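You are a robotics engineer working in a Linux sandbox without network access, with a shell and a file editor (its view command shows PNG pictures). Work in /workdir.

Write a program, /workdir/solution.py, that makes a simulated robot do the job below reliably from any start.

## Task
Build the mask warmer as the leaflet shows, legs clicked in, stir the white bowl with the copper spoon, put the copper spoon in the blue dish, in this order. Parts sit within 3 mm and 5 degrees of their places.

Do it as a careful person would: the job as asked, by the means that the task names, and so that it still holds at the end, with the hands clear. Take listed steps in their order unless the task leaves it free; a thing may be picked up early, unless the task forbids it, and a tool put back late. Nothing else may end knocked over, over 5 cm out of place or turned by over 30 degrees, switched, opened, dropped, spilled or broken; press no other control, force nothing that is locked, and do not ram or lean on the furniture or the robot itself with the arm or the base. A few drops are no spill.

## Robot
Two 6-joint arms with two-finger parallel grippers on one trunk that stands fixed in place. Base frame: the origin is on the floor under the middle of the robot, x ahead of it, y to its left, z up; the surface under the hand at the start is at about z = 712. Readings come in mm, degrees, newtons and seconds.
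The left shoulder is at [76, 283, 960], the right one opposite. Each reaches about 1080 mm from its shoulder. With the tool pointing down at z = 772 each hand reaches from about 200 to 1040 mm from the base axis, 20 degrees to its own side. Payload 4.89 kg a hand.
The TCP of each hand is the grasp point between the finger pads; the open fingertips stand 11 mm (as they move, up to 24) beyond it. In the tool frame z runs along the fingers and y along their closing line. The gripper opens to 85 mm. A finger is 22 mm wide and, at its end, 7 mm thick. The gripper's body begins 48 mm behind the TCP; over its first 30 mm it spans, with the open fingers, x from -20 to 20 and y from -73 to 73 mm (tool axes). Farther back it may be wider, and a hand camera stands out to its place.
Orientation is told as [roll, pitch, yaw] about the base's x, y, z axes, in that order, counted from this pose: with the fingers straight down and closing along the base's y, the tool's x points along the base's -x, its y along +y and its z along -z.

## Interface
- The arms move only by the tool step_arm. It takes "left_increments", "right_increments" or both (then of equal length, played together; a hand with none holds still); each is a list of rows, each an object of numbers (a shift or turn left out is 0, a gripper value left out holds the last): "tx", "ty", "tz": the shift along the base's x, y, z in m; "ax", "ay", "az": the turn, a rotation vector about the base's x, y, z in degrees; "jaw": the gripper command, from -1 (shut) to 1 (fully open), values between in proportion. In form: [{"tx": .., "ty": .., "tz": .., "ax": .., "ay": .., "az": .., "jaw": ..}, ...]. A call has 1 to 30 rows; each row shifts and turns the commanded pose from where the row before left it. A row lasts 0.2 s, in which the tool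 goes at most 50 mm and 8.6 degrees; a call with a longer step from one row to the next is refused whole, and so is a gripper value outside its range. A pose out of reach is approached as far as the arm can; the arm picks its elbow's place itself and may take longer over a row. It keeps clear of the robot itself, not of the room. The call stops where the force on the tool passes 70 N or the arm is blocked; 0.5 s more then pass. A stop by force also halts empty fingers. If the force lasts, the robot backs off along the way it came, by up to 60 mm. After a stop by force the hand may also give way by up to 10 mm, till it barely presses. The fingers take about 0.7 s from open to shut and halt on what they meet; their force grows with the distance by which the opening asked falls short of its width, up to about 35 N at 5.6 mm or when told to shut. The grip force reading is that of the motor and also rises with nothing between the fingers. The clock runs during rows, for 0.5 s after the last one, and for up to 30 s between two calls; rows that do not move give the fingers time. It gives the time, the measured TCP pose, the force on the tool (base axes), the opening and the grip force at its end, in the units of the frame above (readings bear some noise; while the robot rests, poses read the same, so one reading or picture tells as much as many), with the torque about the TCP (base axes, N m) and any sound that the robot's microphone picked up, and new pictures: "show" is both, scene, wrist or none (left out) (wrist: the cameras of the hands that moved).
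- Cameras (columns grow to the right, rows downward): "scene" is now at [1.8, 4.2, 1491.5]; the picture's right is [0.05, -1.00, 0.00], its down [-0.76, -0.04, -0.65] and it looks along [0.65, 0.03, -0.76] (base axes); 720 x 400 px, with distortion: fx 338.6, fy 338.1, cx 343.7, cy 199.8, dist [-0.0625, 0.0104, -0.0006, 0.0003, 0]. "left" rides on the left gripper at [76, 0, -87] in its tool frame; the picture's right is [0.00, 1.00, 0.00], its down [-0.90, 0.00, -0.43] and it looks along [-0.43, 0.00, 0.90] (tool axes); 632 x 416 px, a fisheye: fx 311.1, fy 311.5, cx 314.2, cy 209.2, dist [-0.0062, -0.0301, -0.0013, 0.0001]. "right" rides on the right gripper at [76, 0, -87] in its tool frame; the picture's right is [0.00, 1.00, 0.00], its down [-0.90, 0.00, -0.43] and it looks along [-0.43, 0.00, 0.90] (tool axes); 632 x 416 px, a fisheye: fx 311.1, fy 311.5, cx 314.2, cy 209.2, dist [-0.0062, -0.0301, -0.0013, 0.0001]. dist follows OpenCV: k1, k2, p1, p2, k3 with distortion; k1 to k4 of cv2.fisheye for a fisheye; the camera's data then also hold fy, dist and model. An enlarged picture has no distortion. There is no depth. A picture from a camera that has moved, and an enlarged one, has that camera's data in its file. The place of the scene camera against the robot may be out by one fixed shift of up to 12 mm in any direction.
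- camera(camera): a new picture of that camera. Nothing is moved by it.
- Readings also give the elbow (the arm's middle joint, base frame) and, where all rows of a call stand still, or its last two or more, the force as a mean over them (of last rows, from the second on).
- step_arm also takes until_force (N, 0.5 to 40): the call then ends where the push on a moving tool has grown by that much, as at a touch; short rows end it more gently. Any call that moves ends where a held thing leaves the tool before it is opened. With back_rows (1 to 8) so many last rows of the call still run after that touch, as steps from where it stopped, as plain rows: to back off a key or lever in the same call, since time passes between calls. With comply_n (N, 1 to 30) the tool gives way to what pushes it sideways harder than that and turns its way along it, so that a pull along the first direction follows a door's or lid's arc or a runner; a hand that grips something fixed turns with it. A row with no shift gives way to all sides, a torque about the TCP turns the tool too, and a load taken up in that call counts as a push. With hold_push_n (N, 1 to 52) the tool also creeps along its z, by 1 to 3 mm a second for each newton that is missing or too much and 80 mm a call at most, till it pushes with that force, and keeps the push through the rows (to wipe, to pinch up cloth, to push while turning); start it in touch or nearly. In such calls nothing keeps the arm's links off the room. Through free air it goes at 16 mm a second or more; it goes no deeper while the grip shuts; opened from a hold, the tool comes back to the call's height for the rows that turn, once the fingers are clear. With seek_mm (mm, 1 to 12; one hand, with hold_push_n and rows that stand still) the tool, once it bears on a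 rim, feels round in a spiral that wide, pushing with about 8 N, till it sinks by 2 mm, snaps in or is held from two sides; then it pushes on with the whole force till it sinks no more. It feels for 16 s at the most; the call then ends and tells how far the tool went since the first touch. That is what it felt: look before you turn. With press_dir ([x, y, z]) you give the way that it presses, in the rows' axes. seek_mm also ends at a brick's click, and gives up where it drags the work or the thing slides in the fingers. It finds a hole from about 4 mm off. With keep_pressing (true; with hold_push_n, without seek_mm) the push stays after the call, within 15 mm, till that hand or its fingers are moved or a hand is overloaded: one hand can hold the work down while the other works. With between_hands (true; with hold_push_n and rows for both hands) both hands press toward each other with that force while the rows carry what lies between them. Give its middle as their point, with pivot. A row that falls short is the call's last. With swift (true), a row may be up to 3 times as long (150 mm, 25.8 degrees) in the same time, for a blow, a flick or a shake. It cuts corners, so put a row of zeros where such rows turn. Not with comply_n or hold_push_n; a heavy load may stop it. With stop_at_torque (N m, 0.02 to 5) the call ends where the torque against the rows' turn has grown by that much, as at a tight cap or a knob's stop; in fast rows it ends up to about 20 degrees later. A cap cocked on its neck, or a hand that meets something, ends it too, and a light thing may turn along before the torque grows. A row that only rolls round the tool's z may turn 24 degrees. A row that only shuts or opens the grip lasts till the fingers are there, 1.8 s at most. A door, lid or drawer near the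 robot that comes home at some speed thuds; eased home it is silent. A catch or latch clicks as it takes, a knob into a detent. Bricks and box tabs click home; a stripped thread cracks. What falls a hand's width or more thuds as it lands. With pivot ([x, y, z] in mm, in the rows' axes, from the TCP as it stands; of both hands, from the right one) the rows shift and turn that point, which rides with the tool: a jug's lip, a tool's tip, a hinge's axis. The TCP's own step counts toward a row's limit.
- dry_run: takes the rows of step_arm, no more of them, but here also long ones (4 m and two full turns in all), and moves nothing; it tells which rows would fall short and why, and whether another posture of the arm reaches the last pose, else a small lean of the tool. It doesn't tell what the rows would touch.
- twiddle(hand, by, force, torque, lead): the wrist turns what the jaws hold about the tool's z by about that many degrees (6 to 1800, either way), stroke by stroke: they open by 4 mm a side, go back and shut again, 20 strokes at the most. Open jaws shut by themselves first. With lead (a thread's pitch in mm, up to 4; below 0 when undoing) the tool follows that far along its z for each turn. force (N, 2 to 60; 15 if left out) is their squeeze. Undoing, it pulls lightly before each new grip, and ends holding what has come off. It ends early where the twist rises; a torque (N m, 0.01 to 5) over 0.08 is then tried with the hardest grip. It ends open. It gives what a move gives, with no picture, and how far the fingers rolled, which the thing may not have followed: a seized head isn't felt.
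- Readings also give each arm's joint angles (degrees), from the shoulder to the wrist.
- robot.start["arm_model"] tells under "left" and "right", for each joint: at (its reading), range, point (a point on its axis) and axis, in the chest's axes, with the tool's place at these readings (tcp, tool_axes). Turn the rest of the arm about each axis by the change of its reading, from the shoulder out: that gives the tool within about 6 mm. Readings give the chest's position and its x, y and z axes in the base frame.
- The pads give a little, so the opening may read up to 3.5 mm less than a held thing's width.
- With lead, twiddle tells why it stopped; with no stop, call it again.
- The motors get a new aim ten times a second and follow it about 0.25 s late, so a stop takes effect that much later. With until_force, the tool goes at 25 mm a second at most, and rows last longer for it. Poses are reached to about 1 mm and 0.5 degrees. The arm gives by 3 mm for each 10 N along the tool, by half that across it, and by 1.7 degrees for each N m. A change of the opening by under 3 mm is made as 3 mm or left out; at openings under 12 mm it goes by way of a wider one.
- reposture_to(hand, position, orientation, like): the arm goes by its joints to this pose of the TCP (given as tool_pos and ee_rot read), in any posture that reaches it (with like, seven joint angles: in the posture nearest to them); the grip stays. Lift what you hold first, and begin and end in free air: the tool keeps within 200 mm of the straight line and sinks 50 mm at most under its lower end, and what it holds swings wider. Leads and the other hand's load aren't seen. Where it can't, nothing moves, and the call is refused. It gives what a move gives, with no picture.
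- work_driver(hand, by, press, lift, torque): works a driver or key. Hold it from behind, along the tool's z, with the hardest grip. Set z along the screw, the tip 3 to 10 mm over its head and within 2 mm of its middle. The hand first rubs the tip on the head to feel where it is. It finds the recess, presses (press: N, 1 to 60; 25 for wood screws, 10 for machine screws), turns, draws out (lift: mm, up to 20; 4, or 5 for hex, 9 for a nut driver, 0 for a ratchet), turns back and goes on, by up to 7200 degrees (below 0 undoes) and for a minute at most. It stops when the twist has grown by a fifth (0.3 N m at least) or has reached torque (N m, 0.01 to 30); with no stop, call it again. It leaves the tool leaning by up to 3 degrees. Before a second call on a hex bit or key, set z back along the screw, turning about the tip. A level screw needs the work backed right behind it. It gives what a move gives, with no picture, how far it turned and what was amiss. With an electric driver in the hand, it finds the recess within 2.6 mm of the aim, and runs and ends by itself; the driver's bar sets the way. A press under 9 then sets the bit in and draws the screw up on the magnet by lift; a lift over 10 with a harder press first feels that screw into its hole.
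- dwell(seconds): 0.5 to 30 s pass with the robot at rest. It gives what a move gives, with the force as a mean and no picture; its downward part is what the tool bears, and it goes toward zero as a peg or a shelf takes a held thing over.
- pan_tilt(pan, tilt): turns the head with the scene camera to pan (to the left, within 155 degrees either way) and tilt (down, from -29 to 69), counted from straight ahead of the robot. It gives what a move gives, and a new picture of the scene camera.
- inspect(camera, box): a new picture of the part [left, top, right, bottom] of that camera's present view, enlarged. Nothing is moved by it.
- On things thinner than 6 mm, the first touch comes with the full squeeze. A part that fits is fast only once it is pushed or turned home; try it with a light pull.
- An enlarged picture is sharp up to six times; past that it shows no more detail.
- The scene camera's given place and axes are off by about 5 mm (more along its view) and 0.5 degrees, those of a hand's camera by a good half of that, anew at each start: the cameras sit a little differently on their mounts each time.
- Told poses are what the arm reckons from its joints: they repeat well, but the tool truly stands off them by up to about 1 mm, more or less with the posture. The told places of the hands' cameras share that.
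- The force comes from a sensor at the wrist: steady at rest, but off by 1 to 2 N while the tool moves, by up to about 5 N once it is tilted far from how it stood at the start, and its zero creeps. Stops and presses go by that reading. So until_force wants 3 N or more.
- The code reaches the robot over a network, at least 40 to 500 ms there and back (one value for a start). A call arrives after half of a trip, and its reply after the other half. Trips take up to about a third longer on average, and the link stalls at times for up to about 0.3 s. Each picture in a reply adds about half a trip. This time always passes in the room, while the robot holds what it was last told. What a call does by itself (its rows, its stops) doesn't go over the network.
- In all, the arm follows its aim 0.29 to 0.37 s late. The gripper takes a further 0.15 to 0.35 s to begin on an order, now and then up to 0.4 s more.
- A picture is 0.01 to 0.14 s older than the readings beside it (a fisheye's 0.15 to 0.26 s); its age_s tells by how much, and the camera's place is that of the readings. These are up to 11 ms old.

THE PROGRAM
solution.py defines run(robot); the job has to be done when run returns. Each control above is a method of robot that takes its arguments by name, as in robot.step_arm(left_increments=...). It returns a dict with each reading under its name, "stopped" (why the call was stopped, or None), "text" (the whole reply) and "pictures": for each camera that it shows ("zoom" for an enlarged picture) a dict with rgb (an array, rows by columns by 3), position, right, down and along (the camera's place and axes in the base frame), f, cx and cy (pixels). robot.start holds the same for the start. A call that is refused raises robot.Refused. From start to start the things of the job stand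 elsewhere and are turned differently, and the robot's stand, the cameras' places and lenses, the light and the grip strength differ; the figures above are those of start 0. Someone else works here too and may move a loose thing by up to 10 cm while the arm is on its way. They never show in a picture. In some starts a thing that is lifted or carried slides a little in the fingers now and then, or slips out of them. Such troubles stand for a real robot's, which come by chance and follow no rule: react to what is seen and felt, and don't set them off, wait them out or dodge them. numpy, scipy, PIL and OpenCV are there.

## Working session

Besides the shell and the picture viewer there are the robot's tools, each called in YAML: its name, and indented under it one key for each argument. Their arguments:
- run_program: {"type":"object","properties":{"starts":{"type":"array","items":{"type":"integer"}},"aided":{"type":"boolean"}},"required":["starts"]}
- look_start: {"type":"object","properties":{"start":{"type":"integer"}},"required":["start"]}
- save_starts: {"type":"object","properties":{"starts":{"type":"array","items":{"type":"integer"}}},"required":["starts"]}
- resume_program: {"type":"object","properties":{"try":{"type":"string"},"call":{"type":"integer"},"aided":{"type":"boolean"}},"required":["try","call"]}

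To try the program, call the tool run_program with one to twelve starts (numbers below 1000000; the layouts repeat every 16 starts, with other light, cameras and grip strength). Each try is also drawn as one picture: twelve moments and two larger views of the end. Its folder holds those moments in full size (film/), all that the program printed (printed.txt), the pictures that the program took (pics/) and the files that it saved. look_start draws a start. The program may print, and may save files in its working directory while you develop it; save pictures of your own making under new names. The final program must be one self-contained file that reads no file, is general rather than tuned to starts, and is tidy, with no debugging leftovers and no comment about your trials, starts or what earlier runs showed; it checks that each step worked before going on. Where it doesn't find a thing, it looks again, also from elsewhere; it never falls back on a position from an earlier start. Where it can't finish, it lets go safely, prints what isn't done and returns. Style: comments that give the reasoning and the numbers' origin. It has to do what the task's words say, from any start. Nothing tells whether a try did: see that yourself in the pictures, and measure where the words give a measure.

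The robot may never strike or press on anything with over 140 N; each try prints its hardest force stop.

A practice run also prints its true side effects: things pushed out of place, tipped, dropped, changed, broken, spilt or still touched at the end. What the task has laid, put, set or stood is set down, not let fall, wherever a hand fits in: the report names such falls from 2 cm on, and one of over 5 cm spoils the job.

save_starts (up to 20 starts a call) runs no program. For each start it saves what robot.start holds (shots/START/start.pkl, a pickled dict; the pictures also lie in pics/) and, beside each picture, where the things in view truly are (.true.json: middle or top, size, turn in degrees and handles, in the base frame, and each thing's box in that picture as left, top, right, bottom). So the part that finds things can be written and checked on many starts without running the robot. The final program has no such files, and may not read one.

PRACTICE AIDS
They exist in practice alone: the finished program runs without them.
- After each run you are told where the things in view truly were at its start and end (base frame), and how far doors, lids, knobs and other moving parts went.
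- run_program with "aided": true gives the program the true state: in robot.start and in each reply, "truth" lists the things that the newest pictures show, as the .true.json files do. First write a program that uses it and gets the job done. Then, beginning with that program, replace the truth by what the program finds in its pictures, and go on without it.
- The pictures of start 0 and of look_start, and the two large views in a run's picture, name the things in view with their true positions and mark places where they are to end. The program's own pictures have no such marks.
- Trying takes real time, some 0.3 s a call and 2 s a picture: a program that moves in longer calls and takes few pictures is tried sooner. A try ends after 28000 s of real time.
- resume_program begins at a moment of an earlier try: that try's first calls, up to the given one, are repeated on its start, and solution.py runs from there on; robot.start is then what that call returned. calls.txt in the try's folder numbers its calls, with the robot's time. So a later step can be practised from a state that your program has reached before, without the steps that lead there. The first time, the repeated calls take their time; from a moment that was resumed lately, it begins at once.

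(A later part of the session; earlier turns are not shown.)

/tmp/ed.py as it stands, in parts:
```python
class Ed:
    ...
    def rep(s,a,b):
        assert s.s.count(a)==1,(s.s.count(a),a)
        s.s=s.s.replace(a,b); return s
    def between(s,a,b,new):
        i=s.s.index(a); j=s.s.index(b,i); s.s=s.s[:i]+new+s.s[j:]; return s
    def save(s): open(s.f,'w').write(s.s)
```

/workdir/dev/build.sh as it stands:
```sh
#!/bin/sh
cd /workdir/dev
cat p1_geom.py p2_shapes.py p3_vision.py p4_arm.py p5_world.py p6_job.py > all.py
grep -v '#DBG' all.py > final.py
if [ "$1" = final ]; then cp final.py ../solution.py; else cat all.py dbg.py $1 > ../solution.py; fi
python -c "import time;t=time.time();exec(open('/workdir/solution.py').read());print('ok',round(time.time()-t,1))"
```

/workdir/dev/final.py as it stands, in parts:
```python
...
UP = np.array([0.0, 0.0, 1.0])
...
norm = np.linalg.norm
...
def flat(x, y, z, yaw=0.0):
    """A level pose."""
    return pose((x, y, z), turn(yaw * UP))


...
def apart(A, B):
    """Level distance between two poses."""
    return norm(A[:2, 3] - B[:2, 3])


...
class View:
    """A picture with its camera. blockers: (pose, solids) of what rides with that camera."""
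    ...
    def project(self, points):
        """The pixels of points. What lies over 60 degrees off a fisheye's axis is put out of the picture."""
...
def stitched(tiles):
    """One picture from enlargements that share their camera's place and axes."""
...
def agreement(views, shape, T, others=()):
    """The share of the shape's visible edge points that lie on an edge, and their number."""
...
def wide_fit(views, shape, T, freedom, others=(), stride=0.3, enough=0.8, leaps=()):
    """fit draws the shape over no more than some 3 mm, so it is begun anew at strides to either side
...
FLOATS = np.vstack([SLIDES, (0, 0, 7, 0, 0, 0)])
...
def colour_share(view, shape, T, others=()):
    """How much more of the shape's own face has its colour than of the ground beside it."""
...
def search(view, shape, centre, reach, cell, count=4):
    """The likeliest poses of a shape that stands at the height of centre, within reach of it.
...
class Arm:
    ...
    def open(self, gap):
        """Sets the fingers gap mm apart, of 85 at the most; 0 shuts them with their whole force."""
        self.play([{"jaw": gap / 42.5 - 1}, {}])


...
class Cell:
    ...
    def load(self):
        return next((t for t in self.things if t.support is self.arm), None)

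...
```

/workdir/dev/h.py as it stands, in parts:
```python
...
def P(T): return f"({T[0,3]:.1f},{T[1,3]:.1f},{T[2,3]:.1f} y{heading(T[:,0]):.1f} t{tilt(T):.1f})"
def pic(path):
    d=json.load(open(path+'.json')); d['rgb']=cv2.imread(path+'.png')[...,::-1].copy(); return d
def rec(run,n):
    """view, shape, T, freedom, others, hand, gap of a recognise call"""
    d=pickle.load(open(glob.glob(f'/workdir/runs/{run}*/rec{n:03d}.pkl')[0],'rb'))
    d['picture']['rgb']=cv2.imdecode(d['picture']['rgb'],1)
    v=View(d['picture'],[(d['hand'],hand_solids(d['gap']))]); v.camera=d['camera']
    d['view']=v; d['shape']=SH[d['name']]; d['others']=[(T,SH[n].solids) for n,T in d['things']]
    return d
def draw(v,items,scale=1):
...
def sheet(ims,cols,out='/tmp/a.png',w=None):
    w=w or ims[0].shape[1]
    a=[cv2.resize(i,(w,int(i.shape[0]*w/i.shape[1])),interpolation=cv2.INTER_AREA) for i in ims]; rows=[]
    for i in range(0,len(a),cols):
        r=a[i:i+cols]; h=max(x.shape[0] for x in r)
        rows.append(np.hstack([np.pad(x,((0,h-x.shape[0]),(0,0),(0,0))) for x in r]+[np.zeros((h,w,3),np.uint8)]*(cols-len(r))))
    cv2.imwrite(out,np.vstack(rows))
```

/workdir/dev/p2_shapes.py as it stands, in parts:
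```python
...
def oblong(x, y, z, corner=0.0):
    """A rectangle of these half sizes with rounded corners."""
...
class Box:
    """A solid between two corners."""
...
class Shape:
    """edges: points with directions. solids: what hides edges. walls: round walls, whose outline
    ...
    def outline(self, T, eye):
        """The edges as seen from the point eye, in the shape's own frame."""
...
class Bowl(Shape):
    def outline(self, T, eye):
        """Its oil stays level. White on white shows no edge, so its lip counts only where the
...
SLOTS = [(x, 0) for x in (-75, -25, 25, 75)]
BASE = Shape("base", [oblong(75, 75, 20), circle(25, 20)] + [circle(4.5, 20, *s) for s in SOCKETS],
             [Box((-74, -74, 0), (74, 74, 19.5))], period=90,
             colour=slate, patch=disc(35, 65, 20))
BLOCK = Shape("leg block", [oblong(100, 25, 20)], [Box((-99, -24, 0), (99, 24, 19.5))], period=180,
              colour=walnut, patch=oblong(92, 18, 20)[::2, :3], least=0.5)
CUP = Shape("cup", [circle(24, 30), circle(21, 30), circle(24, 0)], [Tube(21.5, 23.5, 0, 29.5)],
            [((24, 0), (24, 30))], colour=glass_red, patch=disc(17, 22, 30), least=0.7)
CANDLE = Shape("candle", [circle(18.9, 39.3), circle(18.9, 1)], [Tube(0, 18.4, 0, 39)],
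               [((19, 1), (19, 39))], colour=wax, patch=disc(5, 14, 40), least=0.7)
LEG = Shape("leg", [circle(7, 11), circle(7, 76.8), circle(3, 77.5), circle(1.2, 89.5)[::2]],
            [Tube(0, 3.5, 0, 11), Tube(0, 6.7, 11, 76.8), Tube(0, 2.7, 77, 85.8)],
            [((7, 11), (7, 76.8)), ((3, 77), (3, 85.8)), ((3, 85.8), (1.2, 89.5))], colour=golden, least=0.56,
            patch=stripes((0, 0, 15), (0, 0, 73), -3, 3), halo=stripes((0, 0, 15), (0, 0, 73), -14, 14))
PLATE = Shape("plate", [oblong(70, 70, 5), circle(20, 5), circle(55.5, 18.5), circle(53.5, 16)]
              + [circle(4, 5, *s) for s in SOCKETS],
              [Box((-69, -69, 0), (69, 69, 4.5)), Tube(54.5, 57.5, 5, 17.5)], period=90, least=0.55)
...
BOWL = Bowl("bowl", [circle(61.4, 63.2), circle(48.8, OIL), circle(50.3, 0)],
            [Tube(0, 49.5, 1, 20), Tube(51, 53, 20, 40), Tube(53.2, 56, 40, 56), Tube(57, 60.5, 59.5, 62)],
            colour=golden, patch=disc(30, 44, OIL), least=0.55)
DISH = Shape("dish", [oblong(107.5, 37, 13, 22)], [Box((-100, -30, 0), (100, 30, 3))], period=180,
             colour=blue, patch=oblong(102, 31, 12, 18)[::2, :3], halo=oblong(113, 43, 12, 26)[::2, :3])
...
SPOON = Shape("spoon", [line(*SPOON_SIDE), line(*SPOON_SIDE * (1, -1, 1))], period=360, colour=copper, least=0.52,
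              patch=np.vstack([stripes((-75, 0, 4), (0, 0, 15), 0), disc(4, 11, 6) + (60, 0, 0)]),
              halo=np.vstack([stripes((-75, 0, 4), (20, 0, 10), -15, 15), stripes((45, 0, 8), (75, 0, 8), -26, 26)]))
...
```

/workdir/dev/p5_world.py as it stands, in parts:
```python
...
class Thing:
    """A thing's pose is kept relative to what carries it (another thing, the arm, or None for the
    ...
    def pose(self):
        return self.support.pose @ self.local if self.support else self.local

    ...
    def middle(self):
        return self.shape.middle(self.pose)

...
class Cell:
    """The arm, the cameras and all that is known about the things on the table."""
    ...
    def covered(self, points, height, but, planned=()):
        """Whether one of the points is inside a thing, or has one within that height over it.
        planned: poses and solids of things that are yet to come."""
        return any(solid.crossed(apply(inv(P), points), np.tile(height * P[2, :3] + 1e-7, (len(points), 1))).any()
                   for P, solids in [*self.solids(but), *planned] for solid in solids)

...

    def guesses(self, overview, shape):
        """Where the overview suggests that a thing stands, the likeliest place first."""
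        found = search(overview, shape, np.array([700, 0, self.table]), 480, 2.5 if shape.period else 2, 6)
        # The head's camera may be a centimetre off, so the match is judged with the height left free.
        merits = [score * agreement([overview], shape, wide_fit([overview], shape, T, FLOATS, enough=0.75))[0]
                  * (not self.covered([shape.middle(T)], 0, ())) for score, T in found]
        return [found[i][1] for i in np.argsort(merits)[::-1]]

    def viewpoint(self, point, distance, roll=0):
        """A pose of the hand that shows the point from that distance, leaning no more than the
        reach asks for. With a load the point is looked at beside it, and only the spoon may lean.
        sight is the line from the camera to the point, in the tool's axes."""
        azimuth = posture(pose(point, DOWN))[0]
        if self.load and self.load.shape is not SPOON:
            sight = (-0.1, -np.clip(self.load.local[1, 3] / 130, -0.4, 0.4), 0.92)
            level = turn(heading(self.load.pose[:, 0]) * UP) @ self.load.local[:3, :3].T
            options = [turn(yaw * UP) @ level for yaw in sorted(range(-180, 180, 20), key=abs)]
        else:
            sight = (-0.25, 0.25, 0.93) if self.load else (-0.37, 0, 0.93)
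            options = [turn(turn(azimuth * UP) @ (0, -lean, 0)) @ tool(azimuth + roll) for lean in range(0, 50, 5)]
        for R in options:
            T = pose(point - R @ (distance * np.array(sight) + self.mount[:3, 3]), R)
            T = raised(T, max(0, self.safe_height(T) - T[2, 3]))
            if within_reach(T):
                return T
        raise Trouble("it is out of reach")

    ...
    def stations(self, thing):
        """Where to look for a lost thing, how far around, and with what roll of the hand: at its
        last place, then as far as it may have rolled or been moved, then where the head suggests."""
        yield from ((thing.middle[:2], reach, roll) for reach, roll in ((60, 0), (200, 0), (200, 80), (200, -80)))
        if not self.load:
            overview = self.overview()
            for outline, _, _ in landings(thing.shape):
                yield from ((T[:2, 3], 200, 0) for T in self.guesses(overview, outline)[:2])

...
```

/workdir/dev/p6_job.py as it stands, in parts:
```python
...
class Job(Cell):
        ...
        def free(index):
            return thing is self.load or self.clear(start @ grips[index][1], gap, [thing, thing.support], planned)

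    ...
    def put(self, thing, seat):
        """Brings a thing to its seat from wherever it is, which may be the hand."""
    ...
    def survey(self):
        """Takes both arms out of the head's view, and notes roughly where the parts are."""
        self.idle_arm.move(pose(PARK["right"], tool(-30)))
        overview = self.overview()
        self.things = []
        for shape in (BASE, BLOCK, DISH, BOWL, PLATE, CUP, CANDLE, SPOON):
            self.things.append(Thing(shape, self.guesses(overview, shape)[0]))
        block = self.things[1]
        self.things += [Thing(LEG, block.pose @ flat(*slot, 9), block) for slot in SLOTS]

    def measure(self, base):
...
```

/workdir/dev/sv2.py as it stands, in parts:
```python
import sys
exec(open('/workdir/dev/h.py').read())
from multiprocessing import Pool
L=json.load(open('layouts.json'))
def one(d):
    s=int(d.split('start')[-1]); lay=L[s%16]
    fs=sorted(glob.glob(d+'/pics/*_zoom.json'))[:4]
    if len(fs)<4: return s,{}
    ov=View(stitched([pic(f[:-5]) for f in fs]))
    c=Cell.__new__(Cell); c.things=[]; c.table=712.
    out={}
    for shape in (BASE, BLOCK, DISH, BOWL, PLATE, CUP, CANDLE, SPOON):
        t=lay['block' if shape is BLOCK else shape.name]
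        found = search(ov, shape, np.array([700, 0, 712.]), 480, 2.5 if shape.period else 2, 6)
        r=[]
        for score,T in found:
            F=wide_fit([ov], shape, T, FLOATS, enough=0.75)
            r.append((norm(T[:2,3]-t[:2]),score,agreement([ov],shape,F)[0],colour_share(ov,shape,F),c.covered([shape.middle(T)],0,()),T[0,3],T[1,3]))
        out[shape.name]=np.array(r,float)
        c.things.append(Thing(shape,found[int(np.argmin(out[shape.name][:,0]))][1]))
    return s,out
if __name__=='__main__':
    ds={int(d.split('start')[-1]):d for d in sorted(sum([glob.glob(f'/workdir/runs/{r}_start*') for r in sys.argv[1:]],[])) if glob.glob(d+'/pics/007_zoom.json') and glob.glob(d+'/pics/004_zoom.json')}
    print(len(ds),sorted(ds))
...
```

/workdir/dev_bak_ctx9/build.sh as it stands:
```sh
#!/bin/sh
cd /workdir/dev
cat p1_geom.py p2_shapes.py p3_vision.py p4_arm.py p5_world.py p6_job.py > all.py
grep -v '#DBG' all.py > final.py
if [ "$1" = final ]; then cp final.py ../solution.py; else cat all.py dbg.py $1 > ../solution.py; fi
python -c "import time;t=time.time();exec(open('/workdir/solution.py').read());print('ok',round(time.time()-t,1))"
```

```bash
cd /workdir/dev; cat > /tmp/q.py <<'E'
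import pickle,numpy as np
R=pickle.load(open('sv2.pkl','rb'))
F={'s*a':lambda r:r[:,1]*r[:,2],'s':lambda r:r[:,1],'s2*a':lambda r:r[:,1]*r[:,2]**.5,'s*a*c':lambda r:r[:,1]*r[:,2]*(.3+.7*np.clip(r[:,3],0,1))}
for n in R[81]:
    print(n)
    for k,f in F.items():
        m=[]
        for s,o in R.items():
            r=o[n]; v=f(r)*(1-r[:,4]); good=r[:,0]<36
            m.append((round((v[good].max() if good.any() else 0)/max(1e-6,v[~good].max()),2),s))
        print('  ',k,[(float(a),b) for a,b in sorted(m)[:6]])
E
python /tmp/q.py
```

```text
base
   s*a [(3.72, 65), (4.04, 62), (4.08, 71), (4.33, 44), (4.38, 94), (4.44, 66)]
   s [(2.22, 71), (2.5, 62), (2.55, 65), (2.77, 72), (2.78, 66), (2.82, 58)]
   s2*a [(3.01, 71), (3.08, 65), (3.18, 62), (3.51, 66), (3.55, 94), (3.57, 44)]
   s*a*c [(5.38, 71), (6.42, 65), (6.45, 62), (7.76, 66), (7.98, 94), (8.01, 44)]
leg block
   s*a [(0.47, 81), (1.02, 60), (1.06, 69), (1.27, 57), (1.31, 89), (1.36, 90)]
   s [(0.7, 81), (1.06, 69), (1.12, 89), (1.2, 37), (1.21, 71), (1.25, 85)]
   s2*a [(0.63, 81), (1.06, 69), (1.14, 60), (1.21, 89), (1.28, 57), (1.42, 90)]
   s*a*c [(0.52, 81), (1.36, 60), (1.48, 57), (1.53, 89), (1.56, 69), (1.62, 76)]
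dish
   s*a [(2.49, 67), (2.59, 61), (2.6, 74), (2.72, 77), (2.75, 97), (2.76, 83)]
   s [(2.13, 89), (2.18, 73), (2.22, 50), (2.3, 55), (2.34, 69), (2.35, 67)]
   s2*a [(2.5, 67), (2.59, 55), (2.59, 74), (2.64, 61), (2.65, 97), (2.71, 50)]
   s*a*c [(2.89, 61), (2.9, 83), (2.96, 77), (2.97, 74), (3.02, 97), (3.08, 67)]
bowl
   s*a [(2.55, 57), (3.01, 82), (3.23, 85), (3.69, 86), (4.0, 73), (4.13, 71)]
   s [(1.44, 82), (1.49, 69), (1.53, 86), (1.63, 37), (1.66, 57), (1.68, 79)]
   s2*a [(2.08, 82), (2.34, 85), (2.38, 86), (2.42, 57), (2.66, 69), (2.73, 73)]
   s*a*c [(2.55, 57), (2.55, 82), (2.89, 85), (2.89, 86), (3.48, 71), (3.54, 73)]
plate
   s*a [(3.01, 89), (3.07, 67), (3.4, 66), (3.42, 76), (3.49, 79), (3.58, 73)]
   s [(1.47, 66), (1.53, 67), (1.55, 89), (1.57, 50), (1.57, 76), (1.58, 79)]
   s2*a [(2.16, 89), (2.17, 67), (2.23, 66), (2.31, 76), (2.35, 79), (2.45, 73)]
   s*a*c [(3.01, 89), (3.07, 67), (3.4, 66), (3.42, 76), (3.49, 79), (3.58, 73)]
cupTraceback (most recent call last):
  File "/tmp/q.py", line 10, in <module>
    m.append((round((v[good].max() if good.any() else 0)/max(1e-6,v[~good].max()),2),s))
                                                                  ~~~~~~~~~~~~^^
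    return umr_maximum(a, axis, None, out, keepdims, initial, where)
ValueError: zero-size array to reduction operation maximum which has no identity
```

```bash
cd /workdir/dev; cat > /tmp/q.py <<'E'
import pickle,numpy as np
np.set_printoptions(suppress=True,precision=2,linewidth=150)
R=pickle.load(open('sv2.pkl','rb'))
F={'s*a':lambda r:r[:,1]*r[:,2],'s*a*c':lambda r:r[:,1]*r[:,2]*(.3+.7*np.clip(r[:,3],0,1))}
for n in ['cup','candle','spoon','leg block']:
    print(n)
    for k,f in F.items():
        m=[]
        for s,o in R.items():
            r=o[n]; v=f(r)*(1-r[:,4]); good=r[:,0]<(36 if n!='leg block' else 60)
            m.append((round(v[good].max(initial=0)/max(1e-6,v[~good].max(initial=0)),2),s))
        print('  ',k,[(float(a),b) for a,b in sorted(m)[:8]])
for s in (60,69,57,89,90): print(s); print(R[s]['leg block'][:4])
E
python /tmp/q.py
```

```text
cup
   s*a [(1.92, 69), (1.92, 73), (2.35, 57), (2.41, 62), (2.51, 71), (2.58, 85), (2.63, 100), (2.69, 61)]
   s*a*c [(4.5, 76), (4.77, 81), (4.82, 73), (5.17, 57), (5.19, 69), (5.43, 60), (5.62, 87), (5.76, 95)]
candle
   s*a [(1.37, 64), (1.99, 94), (2.02, 62), (2.26, 63), (2.28, 86), (2.3, 61), (2.31, 75), (2.34, 80)]
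   s*a*c [(2.0, 64), (2.2, 75), (2.28, 86), (2.3, 94), (2.4, 61), (2.4, 62), (2.51, 80), (2.52, 67)]
spoon
   s*a [(1.79, 91), (1.85, 82), (1.87, 97), (1.94, 65), (1.98, 73), (2.0, 66), (2.03, 55), (2.14, 72)]
   s*a*c [(1.81, 62), (1.89, 73), (2.02, 91), (2.03, 82), (2.04, 71), (2.07, 55), (2.08, 66), (2.29, 65)]
leg block
   s*a [(0.83, 81), (1.02, 60), (1.06, 69), (1.27, 57), (1.31, 89), (1.36, 90), (1.37, 76), (1.39, 83)]
   s*a*c [(1.14, 81), (1.36, 60), (1.48, 57), (1.53, 89), (1.56, 69), (1.62, 76), (1.63, 77), (1.75, 66)]
60
[[  29.26    0.47    0.65    1.      0.    850.    342.5 ]
 [ 770.2     0.37    0.8     0.25    0.    895.   -437.5 ]
 [ 807.75    0.32    0.82    0.12    0.    857.5  -475.  ]
 [ 804.74    0.32    0.48    0.33    0.    937.5  -470.  ]]
69
[[  13.76    0.55    0.81    1.      0.    745.    275.  ]
 [ 748.83    0.52    0.81    0.55    0.    820.   -457.5 ]
 [ 373.52    0.45    0.57    0.74    0.   1115.    365.  ]
 [ 268.37    0.38    0.55    0.95    0.   1010.    352.5 ]]
57
[[  35.55    0.58    0.58    1.      0.    682.5   192.5 ]
 [ 398.99    0.45    0.6     0.79    0.   1087.5   317.5 ]
 [ 304.12    0.39    0.55    0.99    0.    987.5   310.  ]
 [ 353.33    0.31    0.6     0.9     0.   1032.5   330.  ]]
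89
[[  12.91    0.52    0.8     1.      0.    707.5   187.5 ]
 [ 430.38    0.47    0.68    0.79    0.   1120.    320.  ]
 [ 324.48    0.4     0.6     0.96    0.   1010.    310.  ]
 [ 413.87    0.34    0.4     0.93    0.   1090.    350.  ]]
90
[[   7.5     0.56    0.82    1.      0.    752.5   167.5 ]
 [ 336.69    0.4     0.64    0.99    0.   1085.    237.5 ]
 [ 427.01    0.38    0.31    0.96    0.   1170.    270.  ]
 [ 548.39    0.38    0.89    0.44    0.    292.5  -130.  ]]
```

```bash
cd /workdir/dev; python - <<'E'
from ed import Ed
e=Ed('p5_world.py')
e.between('    def guesses(self, overview, shape):','    def viewpoint(','''    def guesses(self, overview, thing, outline):
        """Where the overview suggests that a thing with this outline stands, the likeliest place first.
        Any dark strip looks like the leg block, so the colours of what stands on a thing count as well."""
        parts = [(outline, pose()), *((t.shape, t.local) for t in self.things if t.support is thing)]

        def merit(score, T):
            # The head's camera may be a centimetre off, so the match is judged with the height left free.
            T = wide_fit([overview], outline, T, FLOATS, enough=0.75)
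            colour = np.mean([colour_share(overview, shape, T @ local) for shape, local in parts])
            return score * agreement([overview], outline, T)[0] * max(0.1, colour)

        found = search(overview, outline, np.array([700, 0, self.table]), 480, 2.5 if outline.period else 2, 6)
        merits = [0 if self.covered([outline.middle(T)], 0, ()) else merit(score, T) for score, T in found]
        self._m = merits #DBG
        return [found[i][1] for i in np.argsort(merits)[::-1]]

''')
e.rep("self.guesses(overview, outline)[:2]","self.guesses(overview, thing, outline)[:2]")
e.save()
e=Ed('p6_job.py')
e.rep('''        self.things = []
        for shape in (BASE, BLOCK, DISH, BOWL, PLATE, CUP, CANDLE, SPOON):
            self.things.append(Thing(shape, self.guesses(overview, shape)[0]))
        block = self.things[1]
        self.things += [Thing(LEG, block.pose @ flat(*slot, 9), block) for slot in SLOTS]
''','''        loose = [Thing(shape, pose()) for shape in (BASE, BLOCK, DISH, BOWL, PLATE, CUP, CANDLE, SPOON)]
        self.things = loose + [Thing(LEG, flat(*slot, 9), loose[1]) for slot in SLOTS]
        for thing in loose:
            thing.put(self.guesses(overview, thing, thing.shape)[0], None)
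''').save()
E
cat ed.py; grep -n "def viewpoint" p5_world.py; cat > sv.py <<'E'
import sys
exec(open('/workdir/dev/h.py').read())
from multiprocessing import Pool
L=json.load(open('layouts.json'))
def one(d):
    s=int(d.split('start')[-1]); lay=L[s%16]
    fs=sorted(glob.glob(d+'/pics/*_zoom.json'))[:4]
    ov=View(stitched([pic(f[:-5]) for f in fs]))
    c=Cell.__new__(Cell); c.things=[]; c.table=712.
    loose = [Thing(shape, pose()) for shape in (BASE, BLOCK, DISH, BOWL, PLATE, CUP, CANDLE, SPOON)]
    c.things = loose + [Thing(LEG, flat(*slot, 9), loose[1]) for slot in SLOTS]
    out={}
    for th in loose:
        shape=th.shape
        g=c.guesses(ov,th,shape); th.put(g[0],None); m=np.sort(c._m)[::-1]
        t=lay['block' if shape is BLOCK else shape.name]
        e=np.array([norm(T[:2,3]-t[:2]) for T in g]); good=e<40
        out[shape.name]=round(float(m[good].max(initial=0)/max(1e-3,m[~good].max(initial=0))),2)
    return s,out
if __name__=='__main__':
    ds={int(d.split('start')[-1]):d for d in sorted(sum([glob.glob(f'/workdir/runs/{r}_start*') for r in sys.argv[1:]],[])) if len(glob.glob(d+'/pics/00[3-8]_zoom.json'))>=4}
    with Pool(2) as p: R=dict(p.map(one,list(ds.values())))
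    print(len(R))
    for n in next(iter(R.values())): print(n,sorted((o[n],s) for s,o in R.items())[:7])
E
export OMP_NUM_THREADS=1; time python sv.py '04?' '05?'
```

```text
class Ed:
    def __init__(s,f): s.f=f; s.s=open(f).read()
    def rep(s,a,b):
        assert s.s.count(a)==1,(s.s.count(a),a)
        s.s=s.s.replace(a,b); return s
    def between(s,a,b,new):
        i=s.s.index(a); j=s.s.index(b,i); s.s=s.s[:i]+new+s.s[j:]; return s
    def save(s): open(s.f,'w').write(s.s)
157:    def viewpoint(self, point, distance, roll=0):
49
base [(6.23, 71), (8.67, 62), (9.31, 65), (9.7, 45), (9.89, 89), (11.38, 94), (11.41, 66)]
leg block [(0.08, 81), (0.51, 57), (1.36, 60), (1.39, 59), (1.42, 91), (1.51, 75), (1.75, 83)]
dish [(2.97, 83), (3.04, 61), (3.08, 77), (3.15, 97), (3.21, 99), (3.25, 68), (3.26, 72)]
bowl [(2.11, 82), (2.21, 86), (2.52, 85), (2.55, 57), (2.91, 71), (2.97, 76), (3.12, 73)]
plate [(3.01, 89), (3.07, 67), (3.4, 66), (3.42, 76), (3.43, 84), (3.49, 79), (3.51, 92)]
cup [(5.07, 76), (5.68, 81), (5.91, 60), (5.92, 57), (6.37, 87), (6.94, 84), (9.09, 90)]
candle [(2.12, 75), (2.45, 61), (2.46, 94), (2.49, 64), (2.59, 80), (2.61, 62), (2.63, 45)]
spoon [(1.61, 62), (1.83, 73), (1.96, 71), (1.97, 82), (2.09, 55), (2.09, 66), (2.17, 91)]
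real	7m34.198s
user	13m2.286s
sys	0m1.283s
```

```bash
cd /workdir/dev; cat > /tmp/q.py <<'E'
exec(open('/workdir/dev/h.py').read())
ims=[]
for s in (81,57,60,59,91,69):
    d=sorted(glob.glob(f'/workdir/runs/0[45]*_start{s}'))[-1]
    fs=sorted(glob.glob(d+'/pics/*_zoom.json'))[:4]
    ov=View(stitched([pic(f[:-5]) for f in fs]))
    shape=BLOCK
    found = search(ov, shape, np.array([700, 0, 712.]), 480, 2.5, 6)
    print(s)
    for i,(score,T) in enumerate(found[:4]):
        F=wide_fit([ov], shape, T, FLOATS, enough=0.75)
        cs=[round(colour_share(ov,LEG,F@flat(*sl,9)),2) for sl in SLOTS]
        print('  ',round(score,3),P(T),P(F),round(agreement([ov],shape,F)[0],2),round(colour_share(ov,shape,F),2),np.array(cs))
        if i==0:
            im=draw(ov,[(shape,F)]+[(LEG,F@flat(*sl,9)) for sl in SLOTS],3); c=(ov.project(F[:3,3]+30*UP)*3).astype(int)
            ims.append(im[max(0,c[1]-300):c[1]+300,max(0,c[0]-300):c[0]+300])
sheet(ims,3,w=500)
E
python /tmp/q.py
```

```text
81
   0.621 (820.0,332.5,712.0 y44.6 t0.0) (820.0,333.2,713.1 y43.5 t0.0) 0.52 1.0 [0.84 0.53 0.5  0.63]
   0.478 (902.5,-477.5,712.0 y44.6 t0.0) (904.6,-475.2,711.0 y45.7 t0.0) 0.81 0.62 [0. 0. 0. 0.]
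   0.437 (850.0,362.5,712.0 y41.8 t0.0) (850.8,355.6,712.0 y44.2 t0.0) 0.42 0.89 [-0.26 -0.53  0.03 -0.34]
   0.367 (882.5,390.0,712.0 y39.0 t0.0) (884.8,393.0,711.3 y34.2 t0.0) 0.36 0.66 [ 0.34  0.34 -0.37 -0.08]
57
   0.577 (682.5,192.5,712.0 y55.8 t0.0) (688.8,195.8,703.7 y55.3 t0.0) 0.58 1.0 [ 0.03  0.03  0.   -0.5 ]
   0.445 (1087.5,317.5,712.0 y44.6 t0.0) (1082.7,315.3,714.4 y45.2 t0.0) 0.6 0.79 [0. 0. 0. 0.]
   0.395 (987.5,310.0,712.0 y44.6 t0.0) (983.8,309.0,715.3 y45.4 t0.0) 0.55 0.99 [0. 0. 0. 0.]
   0.305 (1032.5,330.0,712.0 y47.4 t0.0) (1037.8,328.8,709.4 y45.0 t0.0) 0.6 0.9 [0. 0. 0. 0.]
60
   0.173 (1092.5,417.5,712.0 y0.0 t0.0) (1095.9,418.2,710.1 y1.2 t0.0) 0.62 0.28 [0. 0. 0. 0.]
   0.13 (1042.5,417.5,712.0 y0.0 t0.0) (1043.9,417.5,708.5 y0.1 t0.0) 0.52 0.16 [-0.05  0.    0.    0.  ]
   0.119 (970.0,387.5,712.0 y92.0 t0.0) (964.4,383.7,718.9 y92.7 t0.0) 0.64 0.05 [0. 0. 0. 0.]
   0.118 (1077.5,477.5,712.0 y27.9 t0.0) (1079.9,477.7,712.9 y23.1 t0.0) 0.59 0.03 [0. 0. 0. 0.]
59
   0.649 (812.5,227.5,712.0 y36.3 t0.0) (811.4,226.6,712.6 y37.4 t0.0) 0.55 1.0 [0.37 0.34 0.32 0.5 ]
   0.436 (762.5,190.0,712.0 y39.0 t0.0) (762.3,188.9,712.7 y37.5 t0.0) 0.42 0.93 [0.   0.92 0.84 0.84]
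   0.417 (847.5,252.5,712.0 y33.5 t0.0) (847.0,253.2,711.5 y37.4 t0.0) 0.31 0.81 [0.39 0.37 0.5  0.  ]
   0.349 (1150.0,360.0,712.0 y44.6 t0.0) (1151.7,360.9,711.8 y44.8 t0.0) 0.67 0.98 [0. 0. 0. 0.]
91
   0.657 (825.0,232.5,712.0 y39.0 t0.0) (825.8,232.7,711.8 y37.8 t0.0) 0.6 1.0 [0.34 0.34 0.32 0.5 ]
   0.451 (780.0,195.0,712.0 y41.8 t0.0) (779.1,195.6,710.2 y37.8 t0.0) 0.44 0.93 [0.   0.87 0.84 0.82]
   0.429 (860.0,260.0,712.0 y33.5 t0.0) (859.5,255.8,710.5 y33.3 t0.0) 0.39 0.84 [ 0.37  0.79  0.66 -0.26]
   0.385 (1162.5,367.5,712.0 y44.6 t0.0) (1164.3,368.2,711.3 y45.2 t0.0) 0.57 1.0 [0. 0. 0. 0.]
69
   0.554 (745.0,275.0,712.0 y64.1 t0.0) (751.3,276.8,706.9 y65.1 t0.0) 0.81 1.0 [1. 1. 1. 1.]
   0.521 (820.0,-457.5,712.0 y44.6 t0.0) (814.8,-452.4,715.3 y45.0 t0.0) 0.81 0.55 [0. 0. 0. 0.]
   0.455 (1115.0,365.0,712.0 y44.6 t0.0) (1106.5,364.5,719.8 y45.2 t0.0) 0.57 0.74 [0. 0. 0. 0.]
   0.375 (1010.0,352.5,712.0 y44.6 t0.0) (1007.7,351.1,715.5 y45.0 t0.0) 0.55 0.95 [0. 0. 0. 0.]
```

View /tmp/a.png

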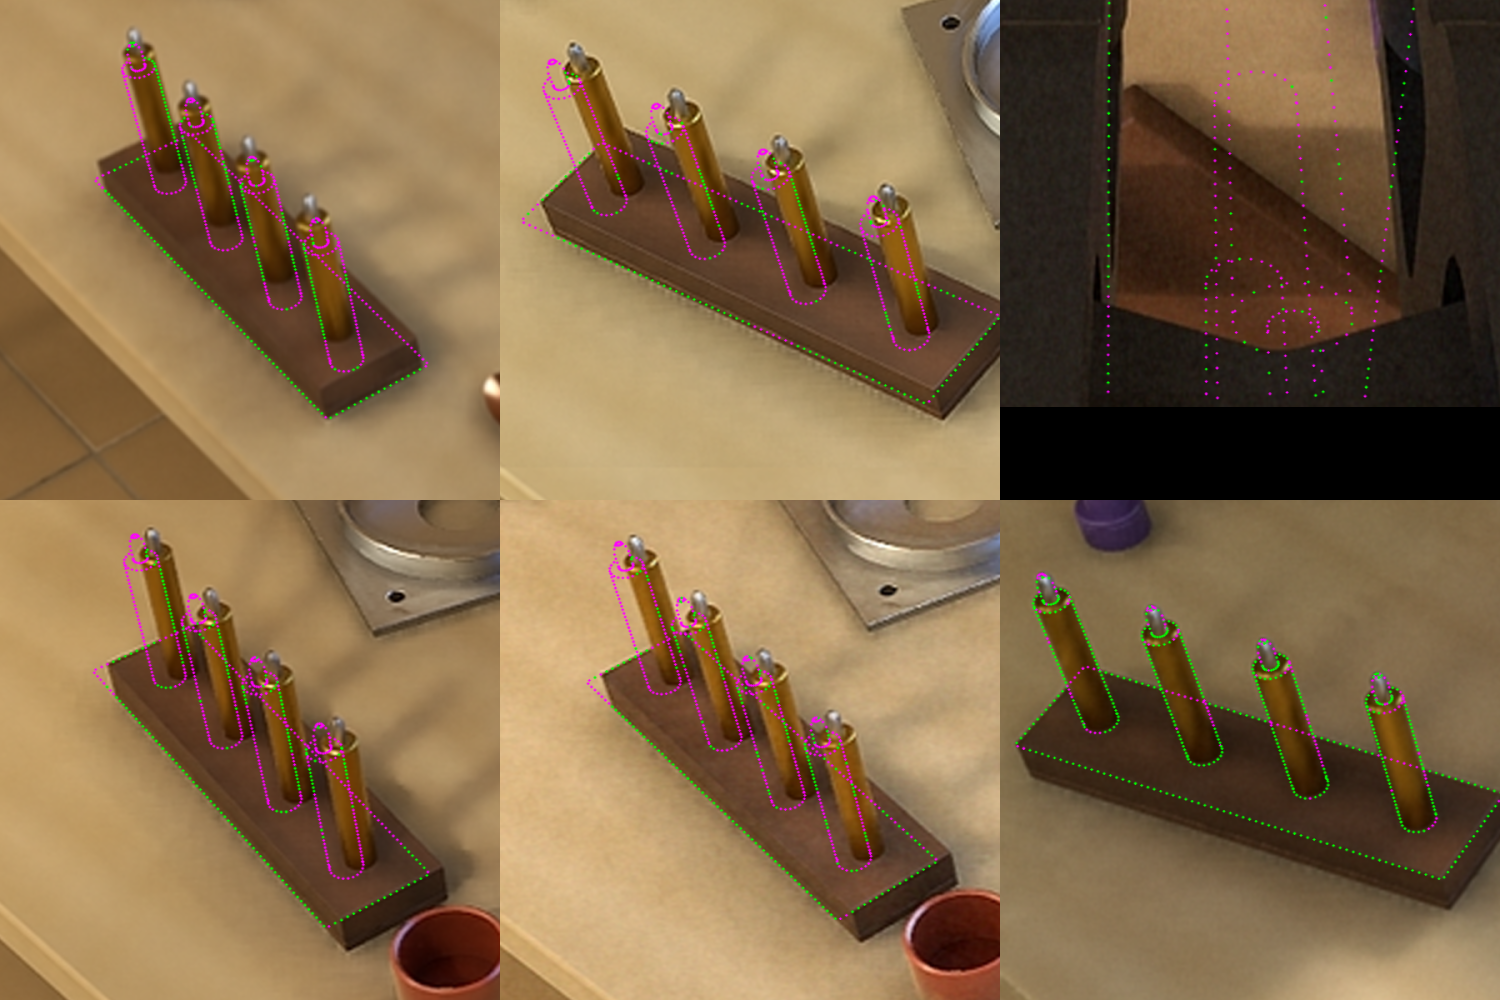

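```bash
cd /workdir/dev; cat > /tmp/q2.py <<'E'
exec(open('/workdir/dev/h.py').read())
from multiprocessing import Pool
B2=Shape("leg block", [oblong(100, 25, 20), oblong(100, 25, 2)], [Box((-99, -24, 0), (99, 24, 19.5))], period=180,
              colour=walnut, patch=oblong(92, 18, 20)[::2, :3], least=0.5)
def one(d):
    fs=sorted(glob.glob(d+'/pics/00[3-8]_zoom.json'))[:4]
    ov=View(stitched([pic(f[:-5]) for f in fs]))
    shape=B2
    found = search(ov, shape, np.array([700, 0, 712.]), 480, 2.5, 6)
    r=[]
    for i,(score,T) in enumerate(found):
        F=wide_fit([ov], shape, T, FLOATS, enough=0.75)
        cs=np.mean([colour_share(ov,LEG,F@flat(*sl,9)) for sl in SLOTS])
        r.append((norm(T[:2,3]-found[0][1][:2,3]),score,agreement([ov],shape,F)[0],colour_share(ov,shape,F),cs))
    r=np.array(r); m=r[:,1]*r[:,2]*np.maximum(.1,(r[:,3]+4*r[:,4])/5); m0=r[:,1]*r[:,2]*np.maximum(.1,r[:,3])
    return int(d.split('start')[-1]),r[0,1:].round(2),round(m[0]/m[1:].max(),2),round(m0[0]/m0[1:].max(),2)
if __name__=='__main__':
    ds={int(d.split('start')[-1]):d for d in sorted(glob.glob('/workdir/runs/0[45]?_start*')) if len(glob.glob(d+'/pics/00[3-8]_zoom.json'))>=4}
    with Pool(2) as p:
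        for r in sorted(p.map(one,list(ds.values())),key=lambda r:r[2])[:16]: print(*r)
E
export OMP_NUM_THREADS=1; time python /tmp/q2.py
```

```text
84 [0.59 0.84 0.93 0.74] 2.07 1.89
64 [0.69 0.97 0.95 0.89] 2.27 2.16
68 [0.6  0.88 0.93 0.74] 2.31 2.48
96 [0.71 0.94 1.   0.9 ] 2.38 2.24
80 [0.68 0.91 1.   0.89] 2.56 2.62
100 [0.59 0.85 0.92 0.74] 2.83 2.66
98 [0.58 0.86 1.   0.82] 3.23 2.76
63 [0.54 0.84 1.   1.  ] 3.32 2.37
82 [0.58 0.85 0.99 0.86] 3.33 2.8
81 [0.58 0.7  1.   0.78] 3.4 1.97
95 [0.56 0.85 1.   1.  ] 3.56 3.32
89 [0.5  0.85 1.   1.  ] 3.98 3.36
67 [0.58 0.81 1.   1.  ] 3.99 3.1
72 [0.51 0.86 1.   1.  ] 4.02 2.87
75 [0.61 0.79 1.   0.79] 4.06 2.18
71 [0.49 0.8  1.   1.  ] 4.12 2.64
real	1m16.623s
user	2m11.928s
sys	0m1.080s
```

```bash
cd /workdir/dev; python - <<'E'
from ed import Ed
e=Ed('p5_world.py')
e.between('    def guesses(self, overview, thing, outline):','    def viewpoint(','''    def guesses(self, overview, shape):
        """Where the overview suggests that a thing stands, the likeliest place first."""
        def merit(score, T):
            """The head's camera may be a centimetre off, so the match is judged with the height left free."""
            T = wide_fit([overview], shape, T, FLOATS, enough=0.75)
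            return score * agreement([overview], shape, T)[0] * max(0.1, colour_share(overview, shape, T))

        found = search(overview, shape, np.array([700, 0, self.table]), 480, 2.5 if shape.period else 2, 6)
        merits = [0 if self.covered([shape.middle(T)], 0, ()) else merit(score, T) for score, T in found]
        return [found[i][1] for i in np.argsort(merits)[::-1]]

''')
e.rep("self.guesses(overview, thing, outline)[:2]","self.guesses(overview, outline)[:2]")
e.save()
e=Ed('p6_job.py')
e.rep('''        loose = [Thing(shape, pose()) for shape in (BASE, BLOCK, DISH, BOWL, PLATE, CUP, CANDLE, SPOON)]
        self.things = loose + [Thing(LEG, flat(*slot, 9), loose[1]) for slot in SLOTS]
        for thing in loose:
            thing.put(self.guesses(overview, thing, thing.shape)[0], None)
''','''        self.things = []
        for shape in (BASE, BLOCK, DISH, BOWL, PLATE, CUP, CANDLE, SPOON):
            self.things.append(Thing(shape, self.guesses(overview, shape)[0]))
        block = self.things[1]
        self.things += [Thing(LEG, block.pose @ flat(*slot, 9), block) for slot in SLOTS]
''').save()
E
cat > /tmp/q3.py <<'E'
exec(open('/workdir/dev/h.py').read())
import re
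B2=Shape("leg block", [oblong(100, 25, 20), oblong(100, 25, 2)], [Box((-99, -24, 0), (99, 24, 19.5))], period=180,
              colour=walnut, patch=oblong(92, 18, 20)[::2, :3], least=0.5)
B3=Shape("leg block", [oblong(100, 25, 20), oblong(100, 25, 2)], [Box((-99.5, -24.5, 0), (99.5, 24.5, 19.5))], period=180,
              colour=walnut, patch=oblong(92, 18, 20)[::2, :3], least=0.5)
out=[]
for d in sorted(glob.glob('/workdir/runs/05[34]_start*')):
    for l in open(d+'/log.txt'):
        m=re.search(r'#(\d+) (\w+) leg block (ok|NO)',l)
        if m:
            r=rec(d.split('/')[-1],int(m[1]))
            v=r['view']; row=[]
            for sh in (BLOCK,B2,B3):
                T=wide_fit([v],sh,r['T'],r['freedom'],r['others'])
                row+=[agreement([v],sh,T,r['others'])[0],apart(T,r['F'])]
            out.append(row)
o=np.array(out); print(len(o)); print(np.percentile(o,[0,5,50,95,100],axis=0))
E
export OMP_NUM_THREADS=1; time python /tmp/q3.py
```

```text
109
[[0.51 0.   0.55 0.02 0.55 0.02]
 [0.79 0.   0.81 0.04 0.83 0.04]
 [0.9  0.02 0.93 0.18 0.94 0.18]
 [0.99 0.16 0.99 1.51 0.99 1.51]
 [0.99 6.36 0.99 6.38 1.   6.38]]
real	0m20.799s
user	0m20.234s
sys	0m0.208s
```

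```bash
cd /workdir/dev; python - <<'E'
from ed import Ed
Ed('p2_shapes.py').rep('''BLOCK = Shape("leg block", [oblong(100, 25, 20)], [Box((-99, -24, 0), (99, 24, 19.5))], period=180,
              colour=walnut, patch=oblong(92, 18, 20)[::2, :3], least=0.5)''','''BLOCK = Shape("leg block", [oblong(100, 25, 20), oblong(100, 25, 2)], [Box((-99.5, -24.5, 0), (99.5, 24.5, 19.5))],
              period=180, colour=walnut, patch=oblong(92, 18, 20)[::2, :3], least=0.5)''').save()
E
./build.sh
```

```text
ok 0.4
```

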